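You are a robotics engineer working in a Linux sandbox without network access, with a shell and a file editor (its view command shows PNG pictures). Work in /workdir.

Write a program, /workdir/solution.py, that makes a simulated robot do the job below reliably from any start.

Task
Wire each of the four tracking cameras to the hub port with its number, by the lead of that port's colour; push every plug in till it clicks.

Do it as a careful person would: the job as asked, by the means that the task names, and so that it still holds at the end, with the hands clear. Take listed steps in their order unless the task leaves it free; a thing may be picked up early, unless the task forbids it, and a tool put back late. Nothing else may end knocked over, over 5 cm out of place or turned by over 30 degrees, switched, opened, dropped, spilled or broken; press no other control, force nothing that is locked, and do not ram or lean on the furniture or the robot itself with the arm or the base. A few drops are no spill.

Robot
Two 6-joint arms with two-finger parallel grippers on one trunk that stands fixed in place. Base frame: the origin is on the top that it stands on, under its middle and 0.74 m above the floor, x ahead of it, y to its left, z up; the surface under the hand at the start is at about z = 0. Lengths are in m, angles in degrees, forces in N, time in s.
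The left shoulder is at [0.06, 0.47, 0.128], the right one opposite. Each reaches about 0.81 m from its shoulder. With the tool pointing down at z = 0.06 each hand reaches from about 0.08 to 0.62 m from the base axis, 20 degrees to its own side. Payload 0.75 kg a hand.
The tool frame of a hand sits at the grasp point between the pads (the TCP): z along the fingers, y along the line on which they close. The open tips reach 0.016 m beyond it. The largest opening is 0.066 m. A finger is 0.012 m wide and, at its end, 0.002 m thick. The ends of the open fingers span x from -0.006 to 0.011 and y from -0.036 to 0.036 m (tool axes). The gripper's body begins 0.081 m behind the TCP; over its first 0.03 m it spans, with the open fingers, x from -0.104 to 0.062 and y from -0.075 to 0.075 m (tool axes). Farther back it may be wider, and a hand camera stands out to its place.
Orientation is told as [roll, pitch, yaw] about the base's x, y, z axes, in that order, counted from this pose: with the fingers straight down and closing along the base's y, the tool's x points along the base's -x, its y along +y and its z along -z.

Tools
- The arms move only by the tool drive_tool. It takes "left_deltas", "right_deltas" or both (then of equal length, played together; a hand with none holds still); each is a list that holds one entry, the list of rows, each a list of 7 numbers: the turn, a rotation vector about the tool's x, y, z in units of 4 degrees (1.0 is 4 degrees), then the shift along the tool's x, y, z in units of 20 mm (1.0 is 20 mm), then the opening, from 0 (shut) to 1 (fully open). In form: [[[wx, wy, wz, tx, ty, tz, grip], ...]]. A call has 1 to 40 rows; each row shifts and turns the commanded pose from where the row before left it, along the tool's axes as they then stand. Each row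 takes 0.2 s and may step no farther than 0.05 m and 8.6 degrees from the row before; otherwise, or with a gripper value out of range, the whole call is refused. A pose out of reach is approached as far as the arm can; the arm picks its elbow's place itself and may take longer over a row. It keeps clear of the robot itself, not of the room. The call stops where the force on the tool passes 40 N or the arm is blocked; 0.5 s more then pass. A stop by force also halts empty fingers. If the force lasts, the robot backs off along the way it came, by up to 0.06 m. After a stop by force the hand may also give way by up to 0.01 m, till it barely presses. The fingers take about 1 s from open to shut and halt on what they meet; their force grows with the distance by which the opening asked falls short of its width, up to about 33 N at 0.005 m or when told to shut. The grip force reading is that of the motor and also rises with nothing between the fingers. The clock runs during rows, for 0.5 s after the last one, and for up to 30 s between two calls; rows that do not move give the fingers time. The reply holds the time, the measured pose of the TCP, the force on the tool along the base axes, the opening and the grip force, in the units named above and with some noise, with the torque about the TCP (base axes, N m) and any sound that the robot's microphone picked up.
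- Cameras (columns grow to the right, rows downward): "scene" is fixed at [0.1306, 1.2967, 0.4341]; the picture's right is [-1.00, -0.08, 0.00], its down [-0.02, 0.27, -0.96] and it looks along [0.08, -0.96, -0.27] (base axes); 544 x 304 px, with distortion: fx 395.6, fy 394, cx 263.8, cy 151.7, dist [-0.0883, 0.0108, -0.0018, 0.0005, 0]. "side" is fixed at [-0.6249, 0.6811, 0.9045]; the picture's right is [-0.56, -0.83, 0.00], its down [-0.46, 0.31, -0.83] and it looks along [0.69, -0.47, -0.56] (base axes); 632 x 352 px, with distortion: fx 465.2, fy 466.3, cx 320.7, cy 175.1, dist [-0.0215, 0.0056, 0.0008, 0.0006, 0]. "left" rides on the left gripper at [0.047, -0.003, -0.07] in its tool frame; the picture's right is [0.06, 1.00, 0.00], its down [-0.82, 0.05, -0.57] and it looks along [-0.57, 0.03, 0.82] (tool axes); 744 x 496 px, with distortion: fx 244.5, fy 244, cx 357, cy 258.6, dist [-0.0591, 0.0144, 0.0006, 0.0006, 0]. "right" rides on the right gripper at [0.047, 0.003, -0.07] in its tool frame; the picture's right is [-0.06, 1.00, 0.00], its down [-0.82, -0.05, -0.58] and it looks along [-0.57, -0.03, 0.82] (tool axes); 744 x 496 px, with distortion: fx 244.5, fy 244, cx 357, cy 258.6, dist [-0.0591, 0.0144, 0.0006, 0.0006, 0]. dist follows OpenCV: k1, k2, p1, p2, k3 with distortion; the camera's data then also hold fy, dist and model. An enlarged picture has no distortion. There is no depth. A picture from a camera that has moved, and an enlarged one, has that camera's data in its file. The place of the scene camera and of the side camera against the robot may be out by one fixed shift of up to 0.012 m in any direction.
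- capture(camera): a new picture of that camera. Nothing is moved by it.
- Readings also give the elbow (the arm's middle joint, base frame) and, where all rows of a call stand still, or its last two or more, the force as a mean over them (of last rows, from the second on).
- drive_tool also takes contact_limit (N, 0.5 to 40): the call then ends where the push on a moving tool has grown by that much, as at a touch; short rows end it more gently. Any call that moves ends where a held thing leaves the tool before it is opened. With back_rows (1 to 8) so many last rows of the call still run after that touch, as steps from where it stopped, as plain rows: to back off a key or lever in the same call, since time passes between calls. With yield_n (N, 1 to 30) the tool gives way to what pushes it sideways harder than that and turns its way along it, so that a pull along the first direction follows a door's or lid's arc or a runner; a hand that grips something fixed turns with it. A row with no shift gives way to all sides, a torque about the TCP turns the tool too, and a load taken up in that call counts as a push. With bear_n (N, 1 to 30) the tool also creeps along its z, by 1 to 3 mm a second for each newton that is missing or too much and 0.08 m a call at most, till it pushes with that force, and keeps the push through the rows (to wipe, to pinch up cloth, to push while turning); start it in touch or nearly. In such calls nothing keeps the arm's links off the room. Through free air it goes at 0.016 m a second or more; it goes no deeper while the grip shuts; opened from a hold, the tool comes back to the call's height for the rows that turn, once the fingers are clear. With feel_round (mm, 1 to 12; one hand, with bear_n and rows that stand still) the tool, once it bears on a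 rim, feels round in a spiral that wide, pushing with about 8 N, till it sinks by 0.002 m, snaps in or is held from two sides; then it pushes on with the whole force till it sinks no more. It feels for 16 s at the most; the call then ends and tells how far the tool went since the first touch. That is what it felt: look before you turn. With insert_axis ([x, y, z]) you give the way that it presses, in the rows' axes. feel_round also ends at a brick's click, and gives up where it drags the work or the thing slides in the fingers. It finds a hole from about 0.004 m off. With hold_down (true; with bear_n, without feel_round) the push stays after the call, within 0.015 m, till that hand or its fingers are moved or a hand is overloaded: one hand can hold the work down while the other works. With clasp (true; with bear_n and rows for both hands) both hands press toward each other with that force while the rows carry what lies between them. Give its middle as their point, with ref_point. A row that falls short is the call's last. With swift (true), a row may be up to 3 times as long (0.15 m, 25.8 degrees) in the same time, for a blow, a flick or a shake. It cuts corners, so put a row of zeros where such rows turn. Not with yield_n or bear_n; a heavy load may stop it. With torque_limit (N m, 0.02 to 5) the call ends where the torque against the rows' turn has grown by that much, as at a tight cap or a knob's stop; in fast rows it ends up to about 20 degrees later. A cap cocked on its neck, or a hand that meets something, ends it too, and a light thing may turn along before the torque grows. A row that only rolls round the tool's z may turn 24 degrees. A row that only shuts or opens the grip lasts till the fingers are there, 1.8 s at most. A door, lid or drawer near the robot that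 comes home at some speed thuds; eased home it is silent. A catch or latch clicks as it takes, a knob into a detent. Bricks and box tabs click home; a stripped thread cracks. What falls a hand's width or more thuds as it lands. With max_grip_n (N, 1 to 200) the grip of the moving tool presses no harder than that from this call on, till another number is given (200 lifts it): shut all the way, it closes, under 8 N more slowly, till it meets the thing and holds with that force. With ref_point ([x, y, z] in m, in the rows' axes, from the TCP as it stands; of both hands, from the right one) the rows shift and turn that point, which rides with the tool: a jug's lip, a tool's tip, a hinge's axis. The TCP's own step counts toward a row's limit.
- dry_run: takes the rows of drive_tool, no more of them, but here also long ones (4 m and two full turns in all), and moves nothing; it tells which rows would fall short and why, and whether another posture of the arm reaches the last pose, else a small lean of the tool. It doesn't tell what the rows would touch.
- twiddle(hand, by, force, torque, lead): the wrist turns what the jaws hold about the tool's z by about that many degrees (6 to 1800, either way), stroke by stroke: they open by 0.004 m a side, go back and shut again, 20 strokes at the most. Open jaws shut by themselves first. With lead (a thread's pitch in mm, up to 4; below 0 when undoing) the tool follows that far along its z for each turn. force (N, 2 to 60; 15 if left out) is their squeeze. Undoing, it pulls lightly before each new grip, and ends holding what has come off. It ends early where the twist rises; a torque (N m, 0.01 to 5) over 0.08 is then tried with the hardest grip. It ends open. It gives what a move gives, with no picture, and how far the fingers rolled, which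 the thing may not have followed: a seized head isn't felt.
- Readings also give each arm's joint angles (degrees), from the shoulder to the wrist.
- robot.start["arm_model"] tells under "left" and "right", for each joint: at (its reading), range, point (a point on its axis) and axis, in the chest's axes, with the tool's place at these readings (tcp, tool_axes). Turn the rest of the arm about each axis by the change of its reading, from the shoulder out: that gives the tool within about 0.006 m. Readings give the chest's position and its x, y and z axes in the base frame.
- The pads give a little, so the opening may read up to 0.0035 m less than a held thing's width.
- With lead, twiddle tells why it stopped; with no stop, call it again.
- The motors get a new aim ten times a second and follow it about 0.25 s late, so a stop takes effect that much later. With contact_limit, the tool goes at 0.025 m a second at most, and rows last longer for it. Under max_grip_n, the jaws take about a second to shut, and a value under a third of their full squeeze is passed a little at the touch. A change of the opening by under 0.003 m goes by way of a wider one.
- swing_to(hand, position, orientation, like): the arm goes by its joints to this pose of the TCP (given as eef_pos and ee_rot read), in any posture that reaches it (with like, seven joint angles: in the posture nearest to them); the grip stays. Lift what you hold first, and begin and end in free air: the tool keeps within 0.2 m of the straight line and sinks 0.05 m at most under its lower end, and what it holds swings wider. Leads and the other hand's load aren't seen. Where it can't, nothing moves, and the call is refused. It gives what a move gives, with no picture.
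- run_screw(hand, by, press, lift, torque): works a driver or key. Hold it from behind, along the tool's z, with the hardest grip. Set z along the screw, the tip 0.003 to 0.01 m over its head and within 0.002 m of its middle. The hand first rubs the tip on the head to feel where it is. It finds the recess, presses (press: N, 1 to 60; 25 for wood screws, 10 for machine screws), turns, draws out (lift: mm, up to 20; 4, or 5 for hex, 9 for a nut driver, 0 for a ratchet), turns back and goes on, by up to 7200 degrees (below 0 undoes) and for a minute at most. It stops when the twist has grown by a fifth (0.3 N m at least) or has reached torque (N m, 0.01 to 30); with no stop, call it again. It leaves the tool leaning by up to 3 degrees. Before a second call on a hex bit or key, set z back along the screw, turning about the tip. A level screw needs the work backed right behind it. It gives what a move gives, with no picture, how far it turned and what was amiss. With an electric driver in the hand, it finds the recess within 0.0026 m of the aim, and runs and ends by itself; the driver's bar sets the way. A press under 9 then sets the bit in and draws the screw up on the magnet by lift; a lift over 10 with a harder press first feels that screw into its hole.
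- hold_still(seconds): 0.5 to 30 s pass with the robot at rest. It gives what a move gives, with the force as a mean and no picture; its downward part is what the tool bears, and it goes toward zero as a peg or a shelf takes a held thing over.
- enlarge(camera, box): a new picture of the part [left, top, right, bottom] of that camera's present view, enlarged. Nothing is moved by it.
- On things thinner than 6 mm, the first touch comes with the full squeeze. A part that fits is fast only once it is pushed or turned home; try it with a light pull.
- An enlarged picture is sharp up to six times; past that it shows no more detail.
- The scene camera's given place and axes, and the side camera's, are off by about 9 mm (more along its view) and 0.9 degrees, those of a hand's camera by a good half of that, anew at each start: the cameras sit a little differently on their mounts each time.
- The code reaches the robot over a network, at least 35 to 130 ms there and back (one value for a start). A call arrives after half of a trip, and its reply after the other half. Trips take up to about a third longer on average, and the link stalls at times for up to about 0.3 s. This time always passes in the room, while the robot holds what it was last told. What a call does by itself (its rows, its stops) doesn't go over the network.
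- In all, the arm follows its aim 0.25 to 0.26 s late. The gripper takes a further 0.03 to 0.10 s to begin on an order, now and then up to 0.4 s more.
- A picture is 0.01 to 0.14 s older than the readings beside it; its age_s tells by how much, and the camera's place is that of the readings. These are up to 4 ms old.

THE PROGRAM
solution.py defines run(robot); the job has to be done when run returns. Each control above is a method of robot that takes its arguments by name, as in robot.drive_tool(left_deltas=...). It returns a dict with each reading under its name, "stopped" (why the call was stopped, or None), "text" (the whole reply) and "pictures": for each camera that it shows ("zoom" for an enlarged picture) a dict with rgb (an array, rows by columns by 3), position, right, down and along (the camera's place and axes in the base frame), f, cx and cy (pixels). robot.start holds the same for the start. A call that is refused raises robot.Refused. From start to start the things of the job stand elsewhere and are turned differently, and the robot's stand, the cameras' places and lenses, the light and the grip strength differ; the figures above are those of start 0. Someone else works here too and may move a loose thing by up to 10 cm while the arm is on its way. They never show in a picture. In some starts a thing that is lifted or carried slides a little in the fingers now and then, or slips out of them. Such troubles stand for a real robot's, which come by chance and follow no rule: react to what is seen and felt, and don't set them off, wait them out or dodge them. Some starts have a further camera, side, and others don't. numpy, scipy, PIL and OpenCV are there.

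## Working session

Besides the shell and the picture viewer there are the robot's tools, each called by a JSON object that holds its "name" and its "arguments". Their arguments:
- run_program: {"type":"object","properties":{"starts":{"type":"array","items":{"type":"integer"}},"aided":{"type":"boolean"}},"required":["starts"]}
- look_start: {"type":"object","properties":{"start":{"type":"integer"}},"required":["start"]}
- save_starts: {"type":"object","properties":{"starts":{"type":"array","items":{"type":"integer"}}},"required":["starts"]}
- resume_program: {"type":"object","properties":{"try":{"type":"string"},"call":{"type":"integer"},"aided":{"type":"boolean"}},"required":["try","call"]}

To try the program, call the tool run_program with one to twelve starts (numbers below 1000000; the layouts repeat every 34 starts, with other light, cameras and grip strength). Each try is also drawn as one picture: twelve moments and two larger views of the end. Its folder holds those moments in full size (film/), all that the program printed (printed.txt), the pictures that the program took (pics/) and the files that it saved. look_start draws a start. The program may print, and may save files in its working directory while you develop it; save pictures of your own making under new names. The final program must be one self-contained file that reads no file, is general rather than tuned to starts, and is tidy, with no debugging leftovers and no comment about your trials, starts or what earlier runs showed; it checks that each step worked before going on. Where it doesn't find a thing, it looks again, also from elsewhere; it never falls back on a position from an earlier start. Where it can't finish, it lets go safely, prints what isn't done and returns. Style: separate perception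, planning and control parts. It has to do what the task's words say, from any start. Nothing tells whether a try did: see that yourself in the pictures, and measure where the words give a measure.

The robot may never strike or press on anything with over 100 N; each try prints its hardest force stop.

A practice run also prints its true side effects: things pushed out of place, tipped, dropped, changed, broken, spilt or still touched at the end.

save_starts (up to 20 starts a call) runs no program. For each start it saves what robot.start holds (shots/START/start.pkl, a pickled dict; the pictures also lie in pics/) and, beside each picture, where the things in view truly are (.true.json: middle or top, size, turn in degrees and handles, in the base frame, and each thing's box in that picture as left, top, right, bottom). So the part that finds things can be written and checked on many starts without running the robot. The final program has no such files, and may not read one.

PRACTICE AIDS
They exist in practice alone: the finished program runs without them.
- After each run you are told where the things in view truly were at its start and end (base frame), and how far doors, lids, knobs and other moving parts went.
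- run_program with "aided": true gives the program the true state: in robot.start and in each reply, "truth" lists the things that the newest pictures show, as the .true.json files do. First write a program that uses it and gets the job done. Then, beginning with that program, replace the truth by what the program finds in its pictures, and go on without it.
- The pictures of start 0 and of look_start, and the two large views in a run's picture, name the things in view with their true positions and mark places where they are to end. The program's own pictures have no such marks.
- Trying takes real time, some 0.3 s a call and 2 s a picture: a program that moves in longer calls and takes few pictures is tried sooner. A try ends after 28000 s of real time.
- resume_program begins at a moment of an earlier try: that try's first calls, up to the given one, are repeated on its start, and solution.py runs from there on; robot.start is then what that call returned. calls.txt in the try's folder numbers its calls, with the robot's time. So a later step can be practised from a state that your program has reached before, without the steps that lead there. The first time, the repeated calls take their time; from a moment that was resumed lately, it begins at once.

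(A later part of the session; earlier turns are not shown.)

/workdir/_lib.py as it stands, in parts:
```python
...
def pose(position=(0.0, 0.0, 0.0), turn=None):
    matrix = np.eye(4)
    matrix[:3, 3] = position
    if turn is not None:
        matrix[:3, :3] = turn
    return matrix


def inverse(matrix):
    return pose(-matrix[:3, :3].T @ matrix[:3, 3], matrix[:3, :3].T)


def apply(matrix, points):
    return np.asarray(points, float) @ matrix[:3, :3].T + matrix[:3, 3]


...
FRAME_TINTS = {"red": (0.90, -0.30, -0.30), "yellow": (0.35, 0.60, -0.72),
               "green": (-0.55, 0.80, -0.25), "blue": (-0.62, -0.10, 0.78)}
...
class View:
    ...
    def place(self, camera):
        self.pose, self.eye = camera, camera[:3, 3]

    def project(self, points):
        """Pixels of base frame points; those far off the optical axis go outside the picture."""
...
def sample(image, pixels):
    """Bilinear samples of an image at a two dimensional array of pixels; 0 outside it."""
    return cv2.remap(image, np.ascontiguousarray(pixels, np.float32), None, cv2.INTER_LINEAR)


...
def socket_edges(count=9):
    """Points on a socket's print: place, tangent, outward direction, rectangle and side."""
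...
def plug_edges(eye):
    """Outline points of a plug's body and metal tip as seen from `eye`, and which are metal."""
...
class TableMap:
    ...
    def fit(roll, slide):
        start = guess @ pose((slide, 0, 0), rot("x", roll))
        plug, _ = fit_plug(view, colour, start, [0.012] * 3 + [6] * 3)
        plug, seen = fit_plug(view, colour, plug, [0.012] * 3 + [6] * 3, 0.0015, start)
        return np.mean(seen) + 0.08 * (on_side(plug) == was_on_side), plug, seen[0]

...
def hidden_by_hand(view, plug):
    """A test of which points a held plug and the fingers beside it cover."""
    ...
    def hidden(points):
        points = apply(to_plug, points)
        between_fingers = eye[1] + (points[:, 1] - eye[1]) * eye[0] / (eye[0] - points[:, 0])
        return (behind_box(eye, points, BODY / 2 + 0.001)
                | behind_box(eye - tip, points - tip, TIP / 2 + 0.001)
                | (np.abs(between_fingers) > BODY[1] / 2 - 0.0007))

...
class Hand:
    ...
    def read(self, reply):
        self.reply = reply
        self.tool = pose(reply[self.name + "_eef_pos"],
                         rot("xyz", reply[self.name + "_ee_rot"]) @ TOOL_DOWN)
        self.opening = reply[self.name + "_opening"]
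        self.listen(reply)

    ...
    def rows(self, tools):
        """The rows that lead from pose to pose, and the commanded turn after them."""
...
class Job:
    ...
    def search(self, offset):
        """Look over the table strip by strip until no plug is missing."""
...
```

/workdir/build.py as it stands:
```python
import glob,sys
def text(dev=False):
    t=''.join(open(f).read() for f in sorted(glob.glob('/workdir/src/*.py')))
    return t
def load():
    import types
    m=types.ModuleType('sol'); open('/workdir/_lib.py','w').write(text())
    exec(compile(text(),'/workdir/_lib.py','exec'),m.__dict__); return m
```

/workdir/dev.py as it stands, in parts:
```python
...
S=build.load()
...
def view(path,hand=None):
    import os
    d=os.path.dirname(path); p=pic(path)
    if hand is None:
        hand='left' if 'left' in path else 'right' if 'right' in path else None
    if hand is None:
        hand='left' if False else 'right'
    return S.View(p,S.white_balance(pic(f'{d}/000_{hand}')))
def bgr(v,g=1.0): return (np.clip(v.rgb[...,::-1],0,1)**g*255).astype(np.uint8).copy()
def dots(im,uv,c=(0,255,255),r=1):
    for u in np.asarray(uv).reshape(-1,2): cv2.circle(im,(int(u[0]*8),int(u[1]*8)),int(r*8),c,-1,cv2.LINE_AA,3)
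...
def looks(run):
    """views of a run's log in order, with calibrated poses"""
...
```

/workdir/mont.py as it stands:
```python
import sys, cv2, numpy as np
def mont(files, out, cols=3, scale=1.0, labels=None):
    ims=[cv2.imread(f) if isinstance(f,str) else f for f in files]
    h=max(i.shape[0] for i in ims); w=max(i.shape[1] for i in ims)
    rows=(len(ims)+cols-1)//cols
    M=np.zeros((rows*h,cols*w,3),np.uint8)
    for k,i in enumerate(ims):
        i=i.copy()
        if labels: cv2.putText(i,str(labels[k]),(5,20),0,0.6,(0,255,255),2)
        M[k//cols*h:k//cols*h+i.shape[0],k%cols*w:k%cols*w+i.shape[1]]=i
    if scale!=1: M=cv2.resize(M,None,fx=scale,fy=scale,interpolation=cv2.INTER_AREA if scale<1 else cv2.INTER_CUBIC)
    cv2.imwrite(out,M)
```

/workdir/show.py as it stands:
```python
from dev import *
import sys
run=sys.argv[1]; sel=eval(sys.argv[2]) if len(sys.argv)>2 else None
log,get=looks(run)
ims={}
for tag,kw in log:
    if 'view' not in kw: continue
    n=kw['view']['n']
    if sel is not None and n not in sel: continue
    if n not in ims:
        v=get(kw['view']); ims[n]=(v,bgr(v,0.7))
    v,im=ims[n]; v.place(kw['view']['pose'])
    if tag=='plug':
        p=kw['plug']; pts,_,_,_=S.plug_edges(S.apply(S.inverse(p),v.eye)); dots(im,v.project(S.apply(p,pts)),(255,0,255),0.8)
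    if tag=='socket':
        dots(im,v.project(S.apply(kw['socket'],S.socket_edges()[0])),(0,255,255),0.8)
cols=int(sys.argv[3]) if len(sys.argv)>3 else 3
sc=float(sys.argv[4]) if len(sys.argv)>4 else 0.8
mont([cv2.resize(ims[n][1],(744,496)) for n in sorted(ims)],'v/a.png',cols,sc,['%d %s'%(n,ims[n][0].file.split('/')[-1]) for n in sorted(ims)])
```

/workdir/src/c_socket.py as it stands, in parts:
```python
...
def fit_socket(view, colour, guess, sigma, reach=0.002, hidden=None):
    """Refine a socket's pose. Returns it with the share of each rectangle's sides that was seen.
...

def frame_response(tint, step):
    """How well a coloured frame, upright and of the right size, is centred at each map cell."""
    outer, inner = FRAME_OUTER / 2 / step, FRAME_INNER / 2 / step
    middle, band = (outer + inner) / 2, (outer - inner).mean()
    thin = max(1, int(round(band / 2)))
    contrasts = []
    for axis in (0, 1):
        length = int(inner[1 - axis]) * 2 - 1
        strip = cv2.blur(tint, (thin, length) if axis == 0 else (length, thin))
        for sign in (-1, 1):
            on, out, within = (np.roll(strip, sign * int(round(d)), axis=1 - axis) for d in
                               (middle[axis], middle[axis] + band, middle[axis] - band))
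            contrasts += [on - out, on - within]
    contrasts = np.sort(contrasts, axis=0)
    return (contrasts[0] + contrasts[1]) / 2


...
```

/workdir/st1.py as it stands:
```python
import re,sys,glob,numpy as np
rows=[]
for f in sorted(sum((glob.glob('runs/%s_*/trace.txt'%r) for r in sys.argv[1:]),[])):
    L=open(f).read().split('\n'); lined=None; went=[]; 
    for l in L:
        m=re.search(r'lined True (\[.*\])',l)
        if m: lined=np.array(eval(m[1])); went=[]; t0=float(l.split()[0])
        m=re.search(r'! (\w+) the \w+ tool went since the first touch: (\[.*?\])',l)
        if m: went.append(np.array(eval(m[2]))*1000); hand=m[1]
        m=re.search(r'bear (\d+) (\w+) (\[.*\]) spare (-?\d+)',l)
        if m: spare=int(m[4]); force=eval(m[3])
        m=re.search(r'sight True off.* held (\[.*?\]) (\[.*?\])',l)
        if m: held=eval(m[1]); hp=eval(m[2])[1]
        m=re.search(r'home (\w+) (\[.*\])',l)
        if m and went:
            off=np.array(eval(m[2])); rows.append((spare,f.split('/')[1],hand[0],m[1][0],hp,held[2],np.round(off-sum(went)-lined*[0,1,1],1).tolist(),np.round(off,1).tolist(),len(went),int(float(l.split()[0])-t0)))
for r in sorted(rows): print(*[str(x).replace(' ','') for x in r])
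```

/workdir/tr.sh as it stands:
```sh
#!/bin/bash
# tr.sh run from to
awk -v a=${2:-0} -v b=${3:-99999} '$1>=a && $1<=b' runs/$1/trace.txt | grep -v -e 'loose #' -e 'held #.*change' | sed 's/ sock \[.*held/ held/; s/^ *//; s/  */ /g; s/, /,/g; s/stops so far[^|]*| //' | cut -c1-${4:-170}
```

```bash
cd /workdir; python3 st1.py 021 | grep ' F '; echo; python3 st1.py 021 | grep ' T ' | awk '{print $2,$3,$7}' | python3 -c "
import sys,numpy as np,collections
d=collections.defaultdict(list)
for l in sys.stdin:
    a,b,c=l.split(); d[a,b].append(eval(c))
for k in sorted(d): print(k,len(d[k]),np.round(np.mean(d[k],axis=0),1),np.round(np.std(d[k],axis=0),1))
"; grep -h calib runs/021_*/trace.txt | cut -c12-
```

```text
32 021_start5 l F -31 14.5 [0.5,-2.0,-2.0] [1.2,-2.5,2.2] 1 10
40 021_start11 r F -19 12.5 [4.6,8.1,-2.4] [5.7,7.4,-3.0] 2 26
48 021_start11 r F -25 13.1 [3.8,5.1,-2.8] [5.3,7.1,-3.2] 2 19
52 021_start5 r F -20 20.9 [0.0,11.0,-3.1] [12.2,10.7,-0.1] 2 23
70 021_start10 l F -26 12.9 [0.7,-2.8,-3.2] [2.6,-3.3,-2.1] 1 17
70 021_start11 r F -30 13.5 [5.8,3.1,-0.7] [6.8,2.8,1.2] 2 35
76 021_start8 l F -30 10.0 [-2.0,-10.5,-7.1] [12.0,-9.8,2.2] 2 30
85 021_start9 r F -31 12.4 [1.2,0.9,-2.6] [2.0,1.4,-1.3] 1 17
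86 021_start12 l F -18 8.9 [-7.3,-1.0,-1.1] [-5.8,-3.7,0.2] 1 17
86 021_start9 r F -28 12.4 [0.7,2.1,-3.7] [2.0,-0.7,-1.5] 1 18
91 021_start9 r F -30 12.0 [0.9,5.5,-3.8] [1.4,6.3,-4.3] 1 18
97 021_start12 l F -24 15.6 [-7.4,-2.5,-4.1] [3.4,-0.1,-5.2] 1 17
105 021_start12 l F -26 8.8 [-5.9,-1.9,-1.5] [-4.8,-3.9,-1.2] 1 18
105 021_start12 l F -26 10.6 [-6.0,-3.7,-2.9] [-4.1,-4.3,-3.4] 1 17
109 021_start12 l F -27 15.0 [-5.7,-3.9,-2.3] [-4.3,-2.8,-1.5] 1 18
111 021_start12 l F -28 9.7 [-4.7,-3.3,-3.0] [-2.4,-3.5,-3.4] 1 18
113 021_start12 l F -27 16.1 [-6.1,-3.9,-2.7] [-4.4,-4.3,-2.3] 1 18
124 021_start12 l F -31 10.0 [-5.1,-3.5,-2.6] [-3.0,-4.0,-3.6] 1 18
126 021_start12 l F -32 9.4 [-4.8,-4.7,-4.0] [-3.1,-1.6,-3.1] 1 18
172 021_start11 l F -16 12.0 [-0.9,-2.4,-4.2] [1.0,-2.9,-3.4] 1 17
215 021_start11 l F -27 12.4 [-1.6,-3.0,-3.4] [-0.2,-3.3,-3.7] 1 17
254 021_start9 r F -23 12.8 [0.6,0.3,-4.3] [3.2,-0.1,-4.2] 1 18
260 021_start10 r F -25 12.9 [-0.3,0.9,-6.8] [2.6,-0.0,-5.1] 1 18

('021_start10', 'l') 4 [ 7.8  0.3 -2.4] [0.7 0.2 0.8]
('021_start10', 'r') 4 [ 7.2  3.5 -1.6] [0.4 1.  0.5]
('021_start11', 'l') 3 [ 5.2 -0.4 -2.5] [2.1 1.1 0.8]
('021_start11', 'r') 5 [ 9.2  3.4 -0.4] [1.1 0.9 2.2]
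('021_start12', 'l') 4 [ 3.6 -0.7 -1.6] [5.7 0.2 0.5]
('021_start12', 'r') 4 [ 7.8  0.8 -1.4] [0.5 0.3 0.4]
('021_start5', 'l') 5 [ 6.4  0.9 -1.6] [1.6 0.4 0.8]
('021_start5', 'r') 3 [ 7.4 -0.9 -1.7] [1.  0.3 0.4]
('021_start6', 'l') 4 [ 5.8  0.1 -2.6] [2.7 0.5 0.3]
('021_start6', 'r') 3 [ 8.   0.6 -1.6] [0.5 0.2 0.4]
('021_start7', 'l') 4 [ 6.3  0.  -1.8] [0.9 1.1 0.4]
('021_start7', 'r') 4 [ 7.3 -0.5 -2. ] [1.6 0.9 0.5]
('021_start8', 'l') 3 [ 7.4  0.2 -2.3] [0.8 0.3 0.1]
('021_start8', 'r') 5 [ 6.2 -0.3 -1.6] [2.  0.2 0.3]
('021_start9', 'l') 5 [ 7.  -0.4 -1.5] [0.7 0.7 0.5]
('021_start9', 'r') 3 [ 6.9 -2.2 -2.2] [0.9 0.4 0.5]
calib left True [-1.7, -1.9, 8.5] [0, 0, 0]
calib right True [-2.7, -1.1, 1.8] [0, 0, 1]
calib left True [-2.7, 0.3, -2.2] [0, 0, 0]
calib right True [3.7, 2.1, -6.1] [0, 0, 0]
calib left True [2.6, -3.1, 2.3] [0, 0, 0]
calib right True [1.1, 0.8, 0.6] [0, 0, 0]
calib left True [2.9, -4.1, -3.7] [0, 0, 0]
calib right True [4.3, 2.5, 3.8] [0, 0, 0]
calib left True [-1.4, -2.4, -1.2] [0, 0, 0]
calib right True [-1.3, -6.2, 1.7] [0, 0, 0]
calib left True [0.4, -4.5, -6.7] [0, 0, -1]
calib right True [0.3, 1.9, 8.4] [0, 0, 0]
calib left True [3.4, 1.9, -16.9] [0, 0, 0]
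calib right True [4.0, -2.1, 1.4] [0, 0, 0]
calib left True [3.9, 1.4, -2.5] [0, 0, 0]
calib right True [0.2, -0.6, 0.9] [0, 0, 0]
```

```bash
cd /workdir && grep -E 'held #|home|lined False|TASK' runs/021_start12/trace.txt | grep -B3 'home False' | cut -c1-110 | head -50
```

```text
  415 c305 TASK red socket y 114 plug [260.0, -180.0, 5.7] [0, 0, -87] gap 171 tries 2 
  436 c318   held #94 change [1.9, 0.1, -1.6] [0, -4, 0]
  438 c320   held #95 change [-0.4, 0.0, 0.4] [0, 0, 0]
  462 c327   home False [-4.4, -4.3, -2.3]
  464 c330   held #97 change [-1.2, 0.0, 0.5] [0, -3, 0]
  466 c332   held #98 change [0.4, 0.0, -0.3] [0, 0, 0]
  489 c339   home False [3.4, -0.1, -5.2]
  492 c342   held #100 change [-1.8, -0.0, -0.1] [0, 3, -1]
  494 c344   held #101 change [0.1, 0.2, -0.1] [0, 0, 1]
  517 c351   home False [-4.3, -2.8, -1.5]
--
  555 c385 TASK red socket y 114 plug [329.9, 127.4, 9.2] [-2, 8, 42] gap 99 tries 6 
  568 c397   held #114 change [-2.9, 0.2, 3.4] [-1, 0, 0]
  570 c399   held #115 change [-0.6, 0.0, 0.5] [0, 1, 0]
  596 c409   home False [-4.8, -3.9, -1.2]
  599 c412   held #117 change [-0.9, 0.0, 0.1] [0, -5, -1]
  601 c414   held #118 change [0.0, -0.0, -0.6] [0, -3, 0]
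  626 c424   home False [-5.8, -3.7, 0.2]
--
  640 c437 TASK red socket y 114 plug [312.5, 142.2, 9.0] [-7, 5, 49] gap 116 tries 8 
  656 c451   held #126 change [-2.0, 0.2, 2.2] [0, 0, 0]
  658 c453   held #127 change [-0.3, 0.0, 0.3] [0, 0, 0]
  681 c460   home False [-4.1, -4.3, -3.4]
--
  694 c473 TASK red socket y 114 plug [310.2, 143.5, 9.3] [-8, 4, 50] gap 119 tries 10 
  709 c485   held #135 change [-2.6, 0.2, 3.2] [0, 3, 0]
  711 c487   held #136 change [0.0, -0.0, 0.0] [0, 0, 0]
  734 c494   home False [-2.4, -3.5, -3.4]
--
  775 c532 TASK red socket y 114 plug [313.4, 142.7, 8.6] [-7, 4, 44] gap 115 tries 14 
  789 c544   held #151 change [-3.2, 0.2, 2.5] [0, 5, 1]
  791 c546   held #152 change [-0.7, 0.0, 0.5] [-1, 1, 0]
  814 c553   home False [-3.1, -1.6, -3.1]
--
  829 c568 TASK red socket y 114 plug [327.5, 136.0, 8.7] [-6, 4, 39] gap 101 tries 16 
  843 c580   held #161 change [-2.7, 0.1, 2.8] [1, 6, 1]
  845 c582   held #162 change [-0.1, 0.0, 0.1] [0, 0, 0]
  869 c590   home False [-3.0, -4.0, -3.6]
```

```bash
cd /workdir && ./tr.sh 021_start12 425 492 | cut -c1-150; grep -E 'sight' runs/021_start12/trace.txt | sed -n '16,21p' | cut -c1-170; python3 show.py runs/021_start12 '[0,1,94,95,96,97]' 3 0.66; cat src/e_finger.py
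```

```text
425 c308 lying #91 red [266.0,-176.0,-2.9] [1,3,-85] 0.78
426 c310 lying #92 red [264.7,-179.3,-2.5] [0,3,-85] 0.81
430 c313 closed in True [2.4,-1.8,0.4]
431 c314 shut 0.0159
436 c318 sight True off [-37.6,-0.4,19.4] held [-0.9,0.1,16.6] [-180,-27,180]
438 c320 sight True off [-30.6,-1.0,2.6] held [-0.6,0.1,16.1] [-180,-27,180]
440 c322 sight True off [-16.7,0.4,0.9] held [-0.6,0.1,16.1] [-180,-27,180]
444 c326 lined True [-4.8,-0.2,0.2]
462 c327 ! left the left tool went since the first touch: [0.0017,-0.0002,0.0002]
462 c327 bear 16 3 [-13.0,-3.5,5.3] spare 113
462 c327 home False [-4.4,-4.3,-2.3]
464 c330 sight True off [-28.1,13.4,6.0] held [0.3,0.2,15.1] [180,-24,179]
466 c332 sight True off [-33.7,-0.0,8.8] held [0.1,0.2,15.6] [-180,-24,179]
468 c334 sight True off [-15.6,-0.6,0.1] held [0.1,0.2,15.6] [-180,-24,179]
472 c338 lined True [-5.3,-0.4,0.3]
489 c339 ! left the left tool went since the first touch: [0.0108,0.0028,-0.0014] | stopped in row 2 (left hand): it sank and bears again,or is held f
489 c339 bear 16 3 [0.5,0.0,0.0] spare 97
489 c339 home False [3.4,-0.1,-5.2]
492 c342 sight True off [-44.3,0.3,-0.3] held [1.7,0.1,14.9] [180,-27,-180]
  326 c240   sight True off [-47.2, 3.6, 3.2] sock [425.4, -5.4, 32.7] [0, 1, 0] held [1.4, -0.0, 16.3] [180, -25, 180]
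  328 c242   sight True off [-30.7, 0.2, 1.0] sock [425.2, -5.5, 32.8] [0, 1, 0] held [1.6, -0.1, 15.8] [179, -25, 180]
  329 c244   sight True off [-16.1, 1.0, 1.3] sock [425.3, -5.6, 32.8] [0, 1, 0] held [1.6, -0.1, 15.8] [179, -25, 180]
  366 c269   sight True off [-45.9, 1.0, 3.0] sock [433.1, 243.3, 33.7] [3, 1, 1] held [1.2, 0.2, 12.3] [-179, -22, 179]
  368 c271   sight True off [-27.9, -0.4, 2.4] sock [431.2, 242.8, 32.7] [3, 1, 1] held [1.1, 0.2, 12.4] [-179, -22, 179]
  370 c273   sight True off [-17.9, 0.6, 0.5] sock [431.4, 242.4, 32.5] [3, 1, 1] held [1.1, 0.2, 12.4] [-179, -22, 179]
# ------------------------------------------------------------------------ fingertips

# Three edges of the +y finger as its camera sees them, in tool axes with the jaws shut:
# start, end and the direction away from the finger.
FINGER_EDGES = np.array([
    [(0.0069, 0.0, 0.0171), (-0.0013, 0.0, 0.0166), (0, -1, 0)],
    [(-0.0027, 0.0001, 0.0150), (-0.0096, 0.0019, -0.0035), (0, -1, 0)],
    [(0.0077, 0.0025, 0.0159), (0.0086, 0.0168, 0.0005), (1, 0, 0)]])


def finger_edges(opening, count=10):
    rows = []
    for side, (start, end, away) in itertools.product((-1, 1), FINGER_EDGES):
        points = np.linspace(start, end, count) + (0, opening / 2, 0)
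        rows.append(np.c_[points, np.tile(np.r_[unit(end - start), away], (count, 1))]
                    * np.tile((1, side, 1), 3))
    rows = np.vstack(rows)
    return rows[:, :3], rows[:, 3:6], rows[:, 6:]


def fit_fingers(view, tool, opening):
    """Where a picture shows the tool, which the readings put at `tool`; also the share seen."""
    points, tangents, outwards = finger_edges(opening)
    light = np.log(view.rgb.mean(axis=2) + 0.05)
    turn = tool[:3, :3].T
    _, normals = outward_normals(view, apply(tool, points), tangents @ turn, outwards @ turn)
    scale = view.pixels_per_metre(tool[:3, 3])
    shifts = np.array(list(itertools.product(np.arange(-0.012, 0.0121, 0.001), repeat=3)))
    pixels = view.project(apply(tool, points) + shifts[:, None])
    rise = sample(light, pixels + 0.0009 * scale * normals) - sample(
        light, pixels - 0.0009 * scale * normals)
    current = guess = shifted(tool, shifts[np.argmax(np.clip(rise, -0.5, 0.5).sum(axis=1))])
    for span in (0.0015 * scale, 0.0008 * scale):
        pixels, normals = outward_normals(view, apply(current, points), tangents @ turn,
                                          outwards @ turn)
        lines, offsets = profiles(view.rgb.mean(axis=2), pixels, normals, span, 1.0)
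        found, strength = peaks(slope(lines), offsets, span)
        current, error = solve_pose(view, current, points, pixels + found[:, None] * normals,
                                    normals, np.clip(strength / 0.08, 0, 1), guess,
                                    [0.003] * 3 + [0.3] * 3, 0.7)
    return current, np.mean((np.abs(error) < 0.0004 * scale) & (strength > 0.02))
```

View /workdir/v/a.png

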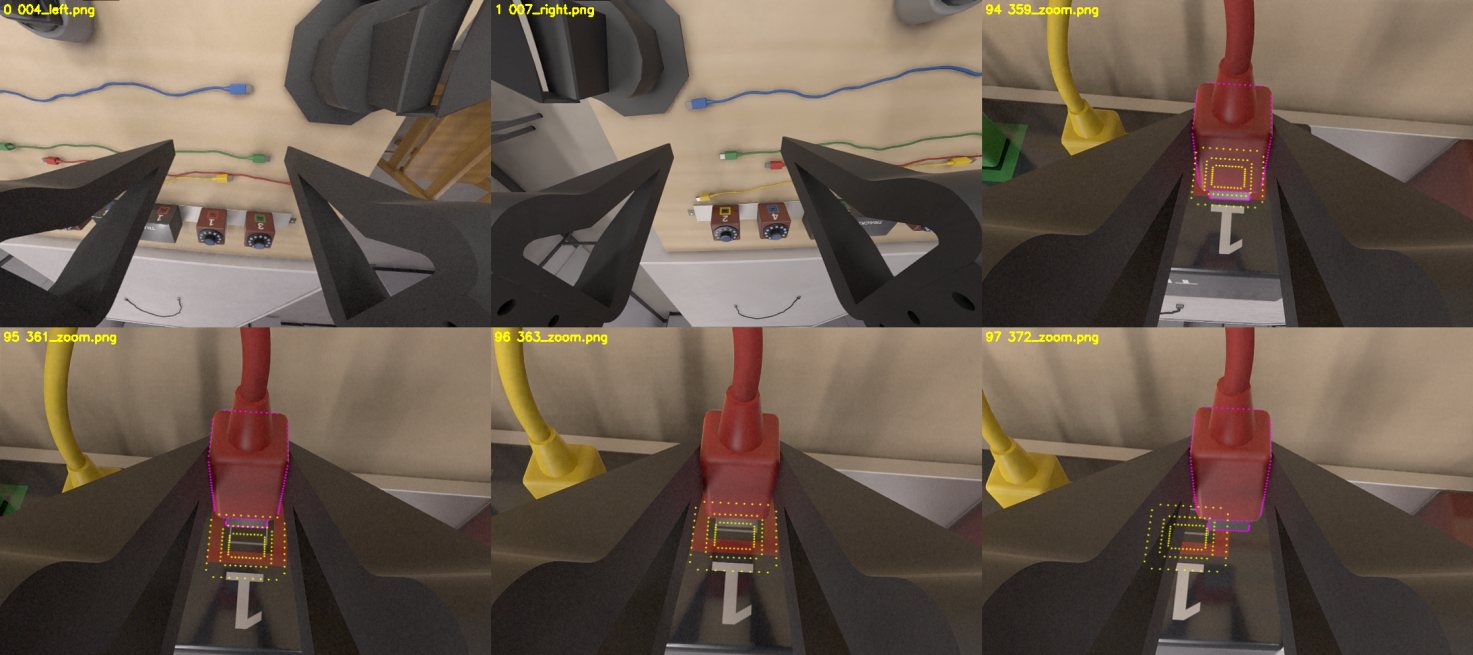

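```bash
cd /workdir && cat > miss.py <<'E'
from dev import *
import sys,re
ims=[];labs=[]
for run in sys.argv[1:]:
    log,get=looks('runs/'+run); last=None; seen=set()
    for l in open('runs/%s/trace.txt'%run):
        m=re.search(r'held #(\d+)',l)
        if m: last=int(m[1])
        if 'TASK' in l: task=' '.join(l.split()[3:7:3])
        m=re.search(r'home False (.*)',l)
        if m and (task,run) not in seen or (m and run[-2:]!='12'):
            seen.add((task,run))
            for n in (last,last+1):
                im=None
                for tag,kw in log:
                    if 'view' in kw and kw['view']['n']==n:
                        if im is None: v=get(kw['view']); im=bgr(v,0.6)
                        v.place(kw['view']['pose'])
                        if tag=='plug': p=kw['plug']; dots(im,v.project(S.apply(p,S.plug_edges(S.apply(S.inverse(p),v.eye))[0])),(255,0,255),0.8)
                        if tag=='socket': dots(im,v.project(S.apply(kw['socket'],S.socket_edges()[0])),(0,255,255),0.9); c=v.project(kw['socket'][:3,3])
                x,y=int(np.clip(c[0]-125,0,494)),int(np.clip(c[1]-190,0,206))
                ims.append(im[y:y+290,x:x+250]); labs.append('%s %d %s'%(run[9:],n,task))
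print(len(ims))
mont(ims[:32],'v/a.png',8,0.8,labs[:32])
E
python3 miss.py 021_start5 021_start8 021_start9 021_start10 021_start11 021_start12
```

```text
30
```

View /workdir/v/a.png

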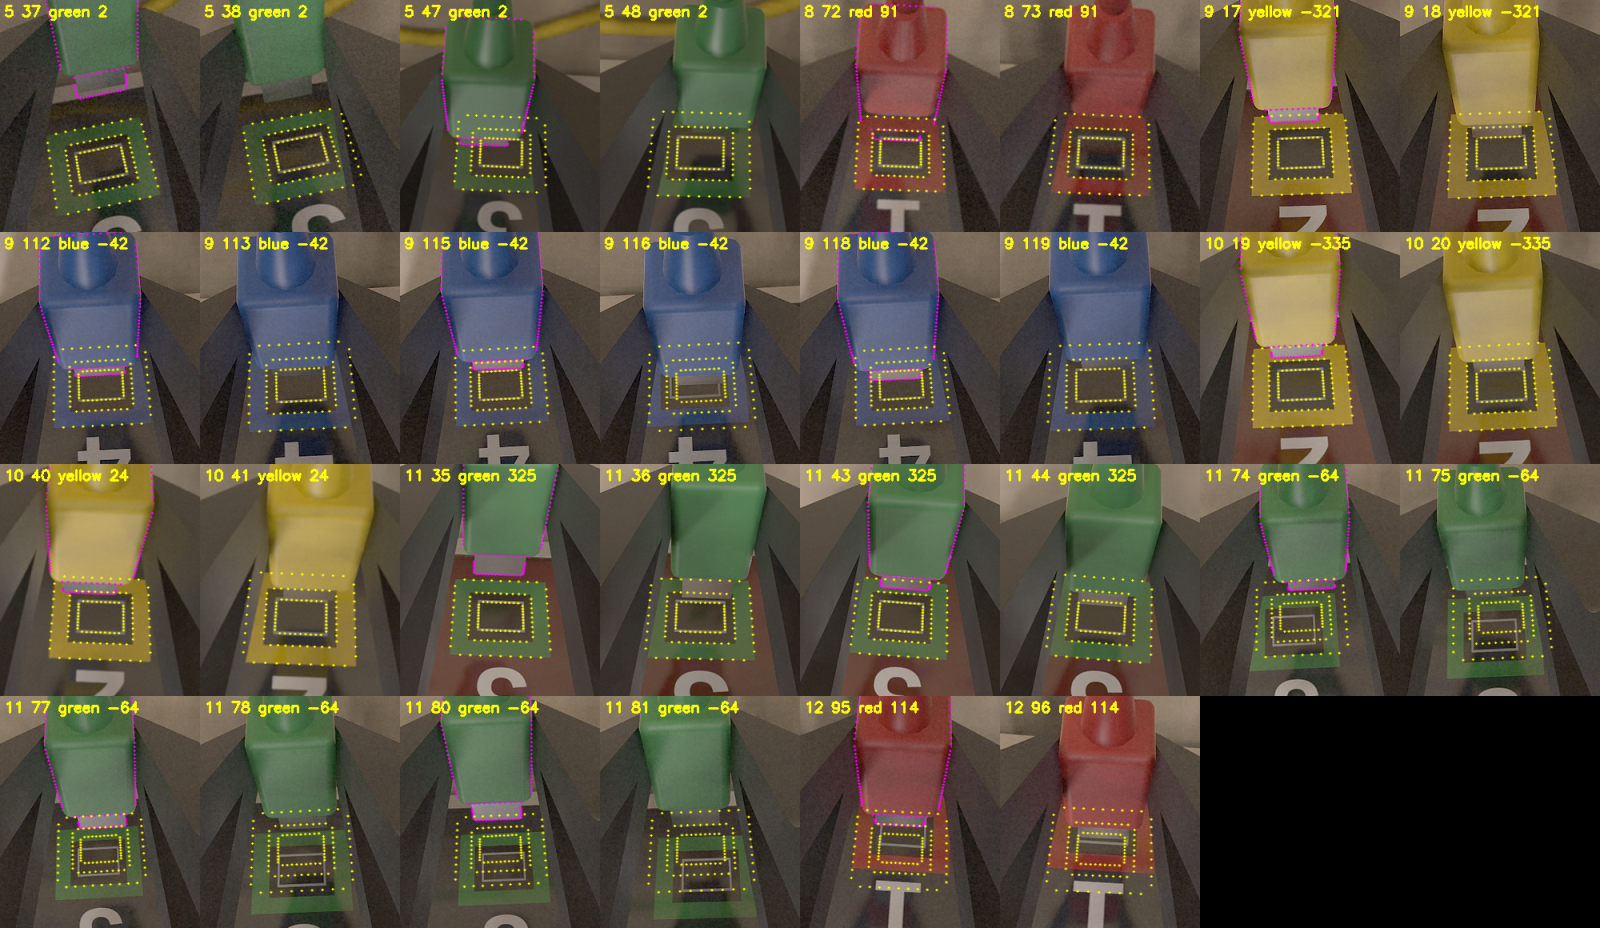

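```bash
cd /workdir && python3 - <<'E'
def sub(f,a,b):
    s=open(f).read(); assert s.count(a)==1,(f,a,s.count(a)); open(f,'w').write(s.replace(a,b))
sub('src/c_socket.py','''def frame_response(tint, step):''','''def measure_socket(view, colour, guess, hidden):
    """The pose of a socket of known turn, near `guess` and partly hidden by the hand; or None."""
    points, _, outwards, ring, _ = socket_edges()
    points, inwards = points[ring < 2], (outwards * np.where(ring == 0, -1, 1)[:, None])[ring < 2]
    tint = view.rgb @ np.float32(FRAME_TINTS[colour])
    across = np.arange(-0.009, 0.0091, 0.0007)
    shifts = np.array(list(itertools.product((-0.006, 0, 0.006), across, across)))
    places = points + shifts[:, None]
    on, off = (sample(tint, view.project(apply(guess, places + step * inwards)))
               for step in (0.0007, -0.0007))
    visible = ~hidden(apply(guess, places.reshape(-1, 3))).reshape(on.shape)
    score = (np.clip(on - off, -0.03, 0.03) * visible).sum(axis=1)
    fits = [fit_socket(view, colour, guess @ pose(shift), [0.004] * 3 + [0.5] * 3, 0.0012, hidden)
            for shift in ((0, 0, 0), *shifts[np.argsort(-score)[:3]])]
    socket, seen = max(fits, key=lambda fit: fit[1].sum())
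    return socket if min(seen[:, :2].sum(), seen[:, 2:].sum()) > 1.5 else None


def frame_response(tint, step):''')
E
cat > t17.py <<'E'
from dev import *
import sys,re
ims=[];labs=[];rows=[]
for run in sys.argv[1:]:
    log,get=looks('runs/'+run); held=None; tools={}; prev=None
    for i,(tag,kw) in enumerate(log):
        if tag=='look': tools[kw['view']['n']]=kw['tool']
        if tag=='plug' and kw['kind']=='held': held=S.inverse(tools[kw['view']['n']])@kw['plug']; colour=kw['colour']; hn=kw['view']['n']
        if tag=='socket' and held is not None and kw['view']['n'] in (hn,hn+1):
            n=kw['view']['n']; v=get(kw['view'])
            if 'zoom' not in v.file: continue
            old=kw['socket']; hid=S.hidden_by_hand(v,tools[n]@held)
            t=time.time(); new=S.measure_socket(v,colour,old,hid); t=time.time()-t
            gap=-S.apply(S.inverse(old),S.apply(tools[n]@held,(S.NOSE,0,0)))[0]
            d=None if new is None else (S.inverse(old)@new)[:3,3]*1000
            seen=None if new is None else S.fit_socket(v,colour,new,[1e-5]*3+[.01]*3,0.0005,hid)[1]
            rows.append((gap,*(d if d is not None else [np.nan]*3)))
            if gap<0.036 and (d is None or np.linalg.norm(d)>1.5):
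                im=bgr(v,0.6); c=v.project(old[:3,3])
                dots(im,v.project(S.apply(old,S.socket_edges()[0])),(0,255,255),0.7)
                if new is not None: dots(im,v.project(S.apply(new,S.socket_edges()[0])),(255,0,255),1.1)
                x,y=int(np.clip(c[0]-110,0,524)),int(np.clip(c[1]-110,0,286))
                ims.append(im[y:y+210,x:x+220]); labs.append('%s %d %s'%(run[9:],n,None if d is None else np.round(d).astype(int).tolist()))
R=np.array(rows); print(t,len(R),len(ims))
for lo,hi in ((0,.022),(.022,.036),(.036,1)):
    r=R[(R[:,0]>lo)&(R[:,0]<=hi)]; print(lo,len(r),'none',np.isnan(r[:,1]).sum(),np.round(np.nanpercentile(r[:,1:],[10,50,90],axis=0).T,1).tolist())
mont(ims[:40],'v/a.png',8,0.9,labs[:40])
E
python3 t17.py 021_start9 021_start11 021_start12 021_start10
```

```text
0.2167348861694336 172 49
0 52 none 14 [[-0.0, 0.0, 2.1], [-0.3, -0.0, 0.0], [-0.0, 0.0, 4.4]]
0.022 63 none 15 [[-1.2, 0.0, 1.5], [-1.5, -0.0, 0.0], [-0.9, -0.0, 3.2]]
0.036 57 none 11 [[-4.1, -0.0, 0.3], [-0.0, 0.0, 1.2], [-4.5, -0.0, 0.1]]
```

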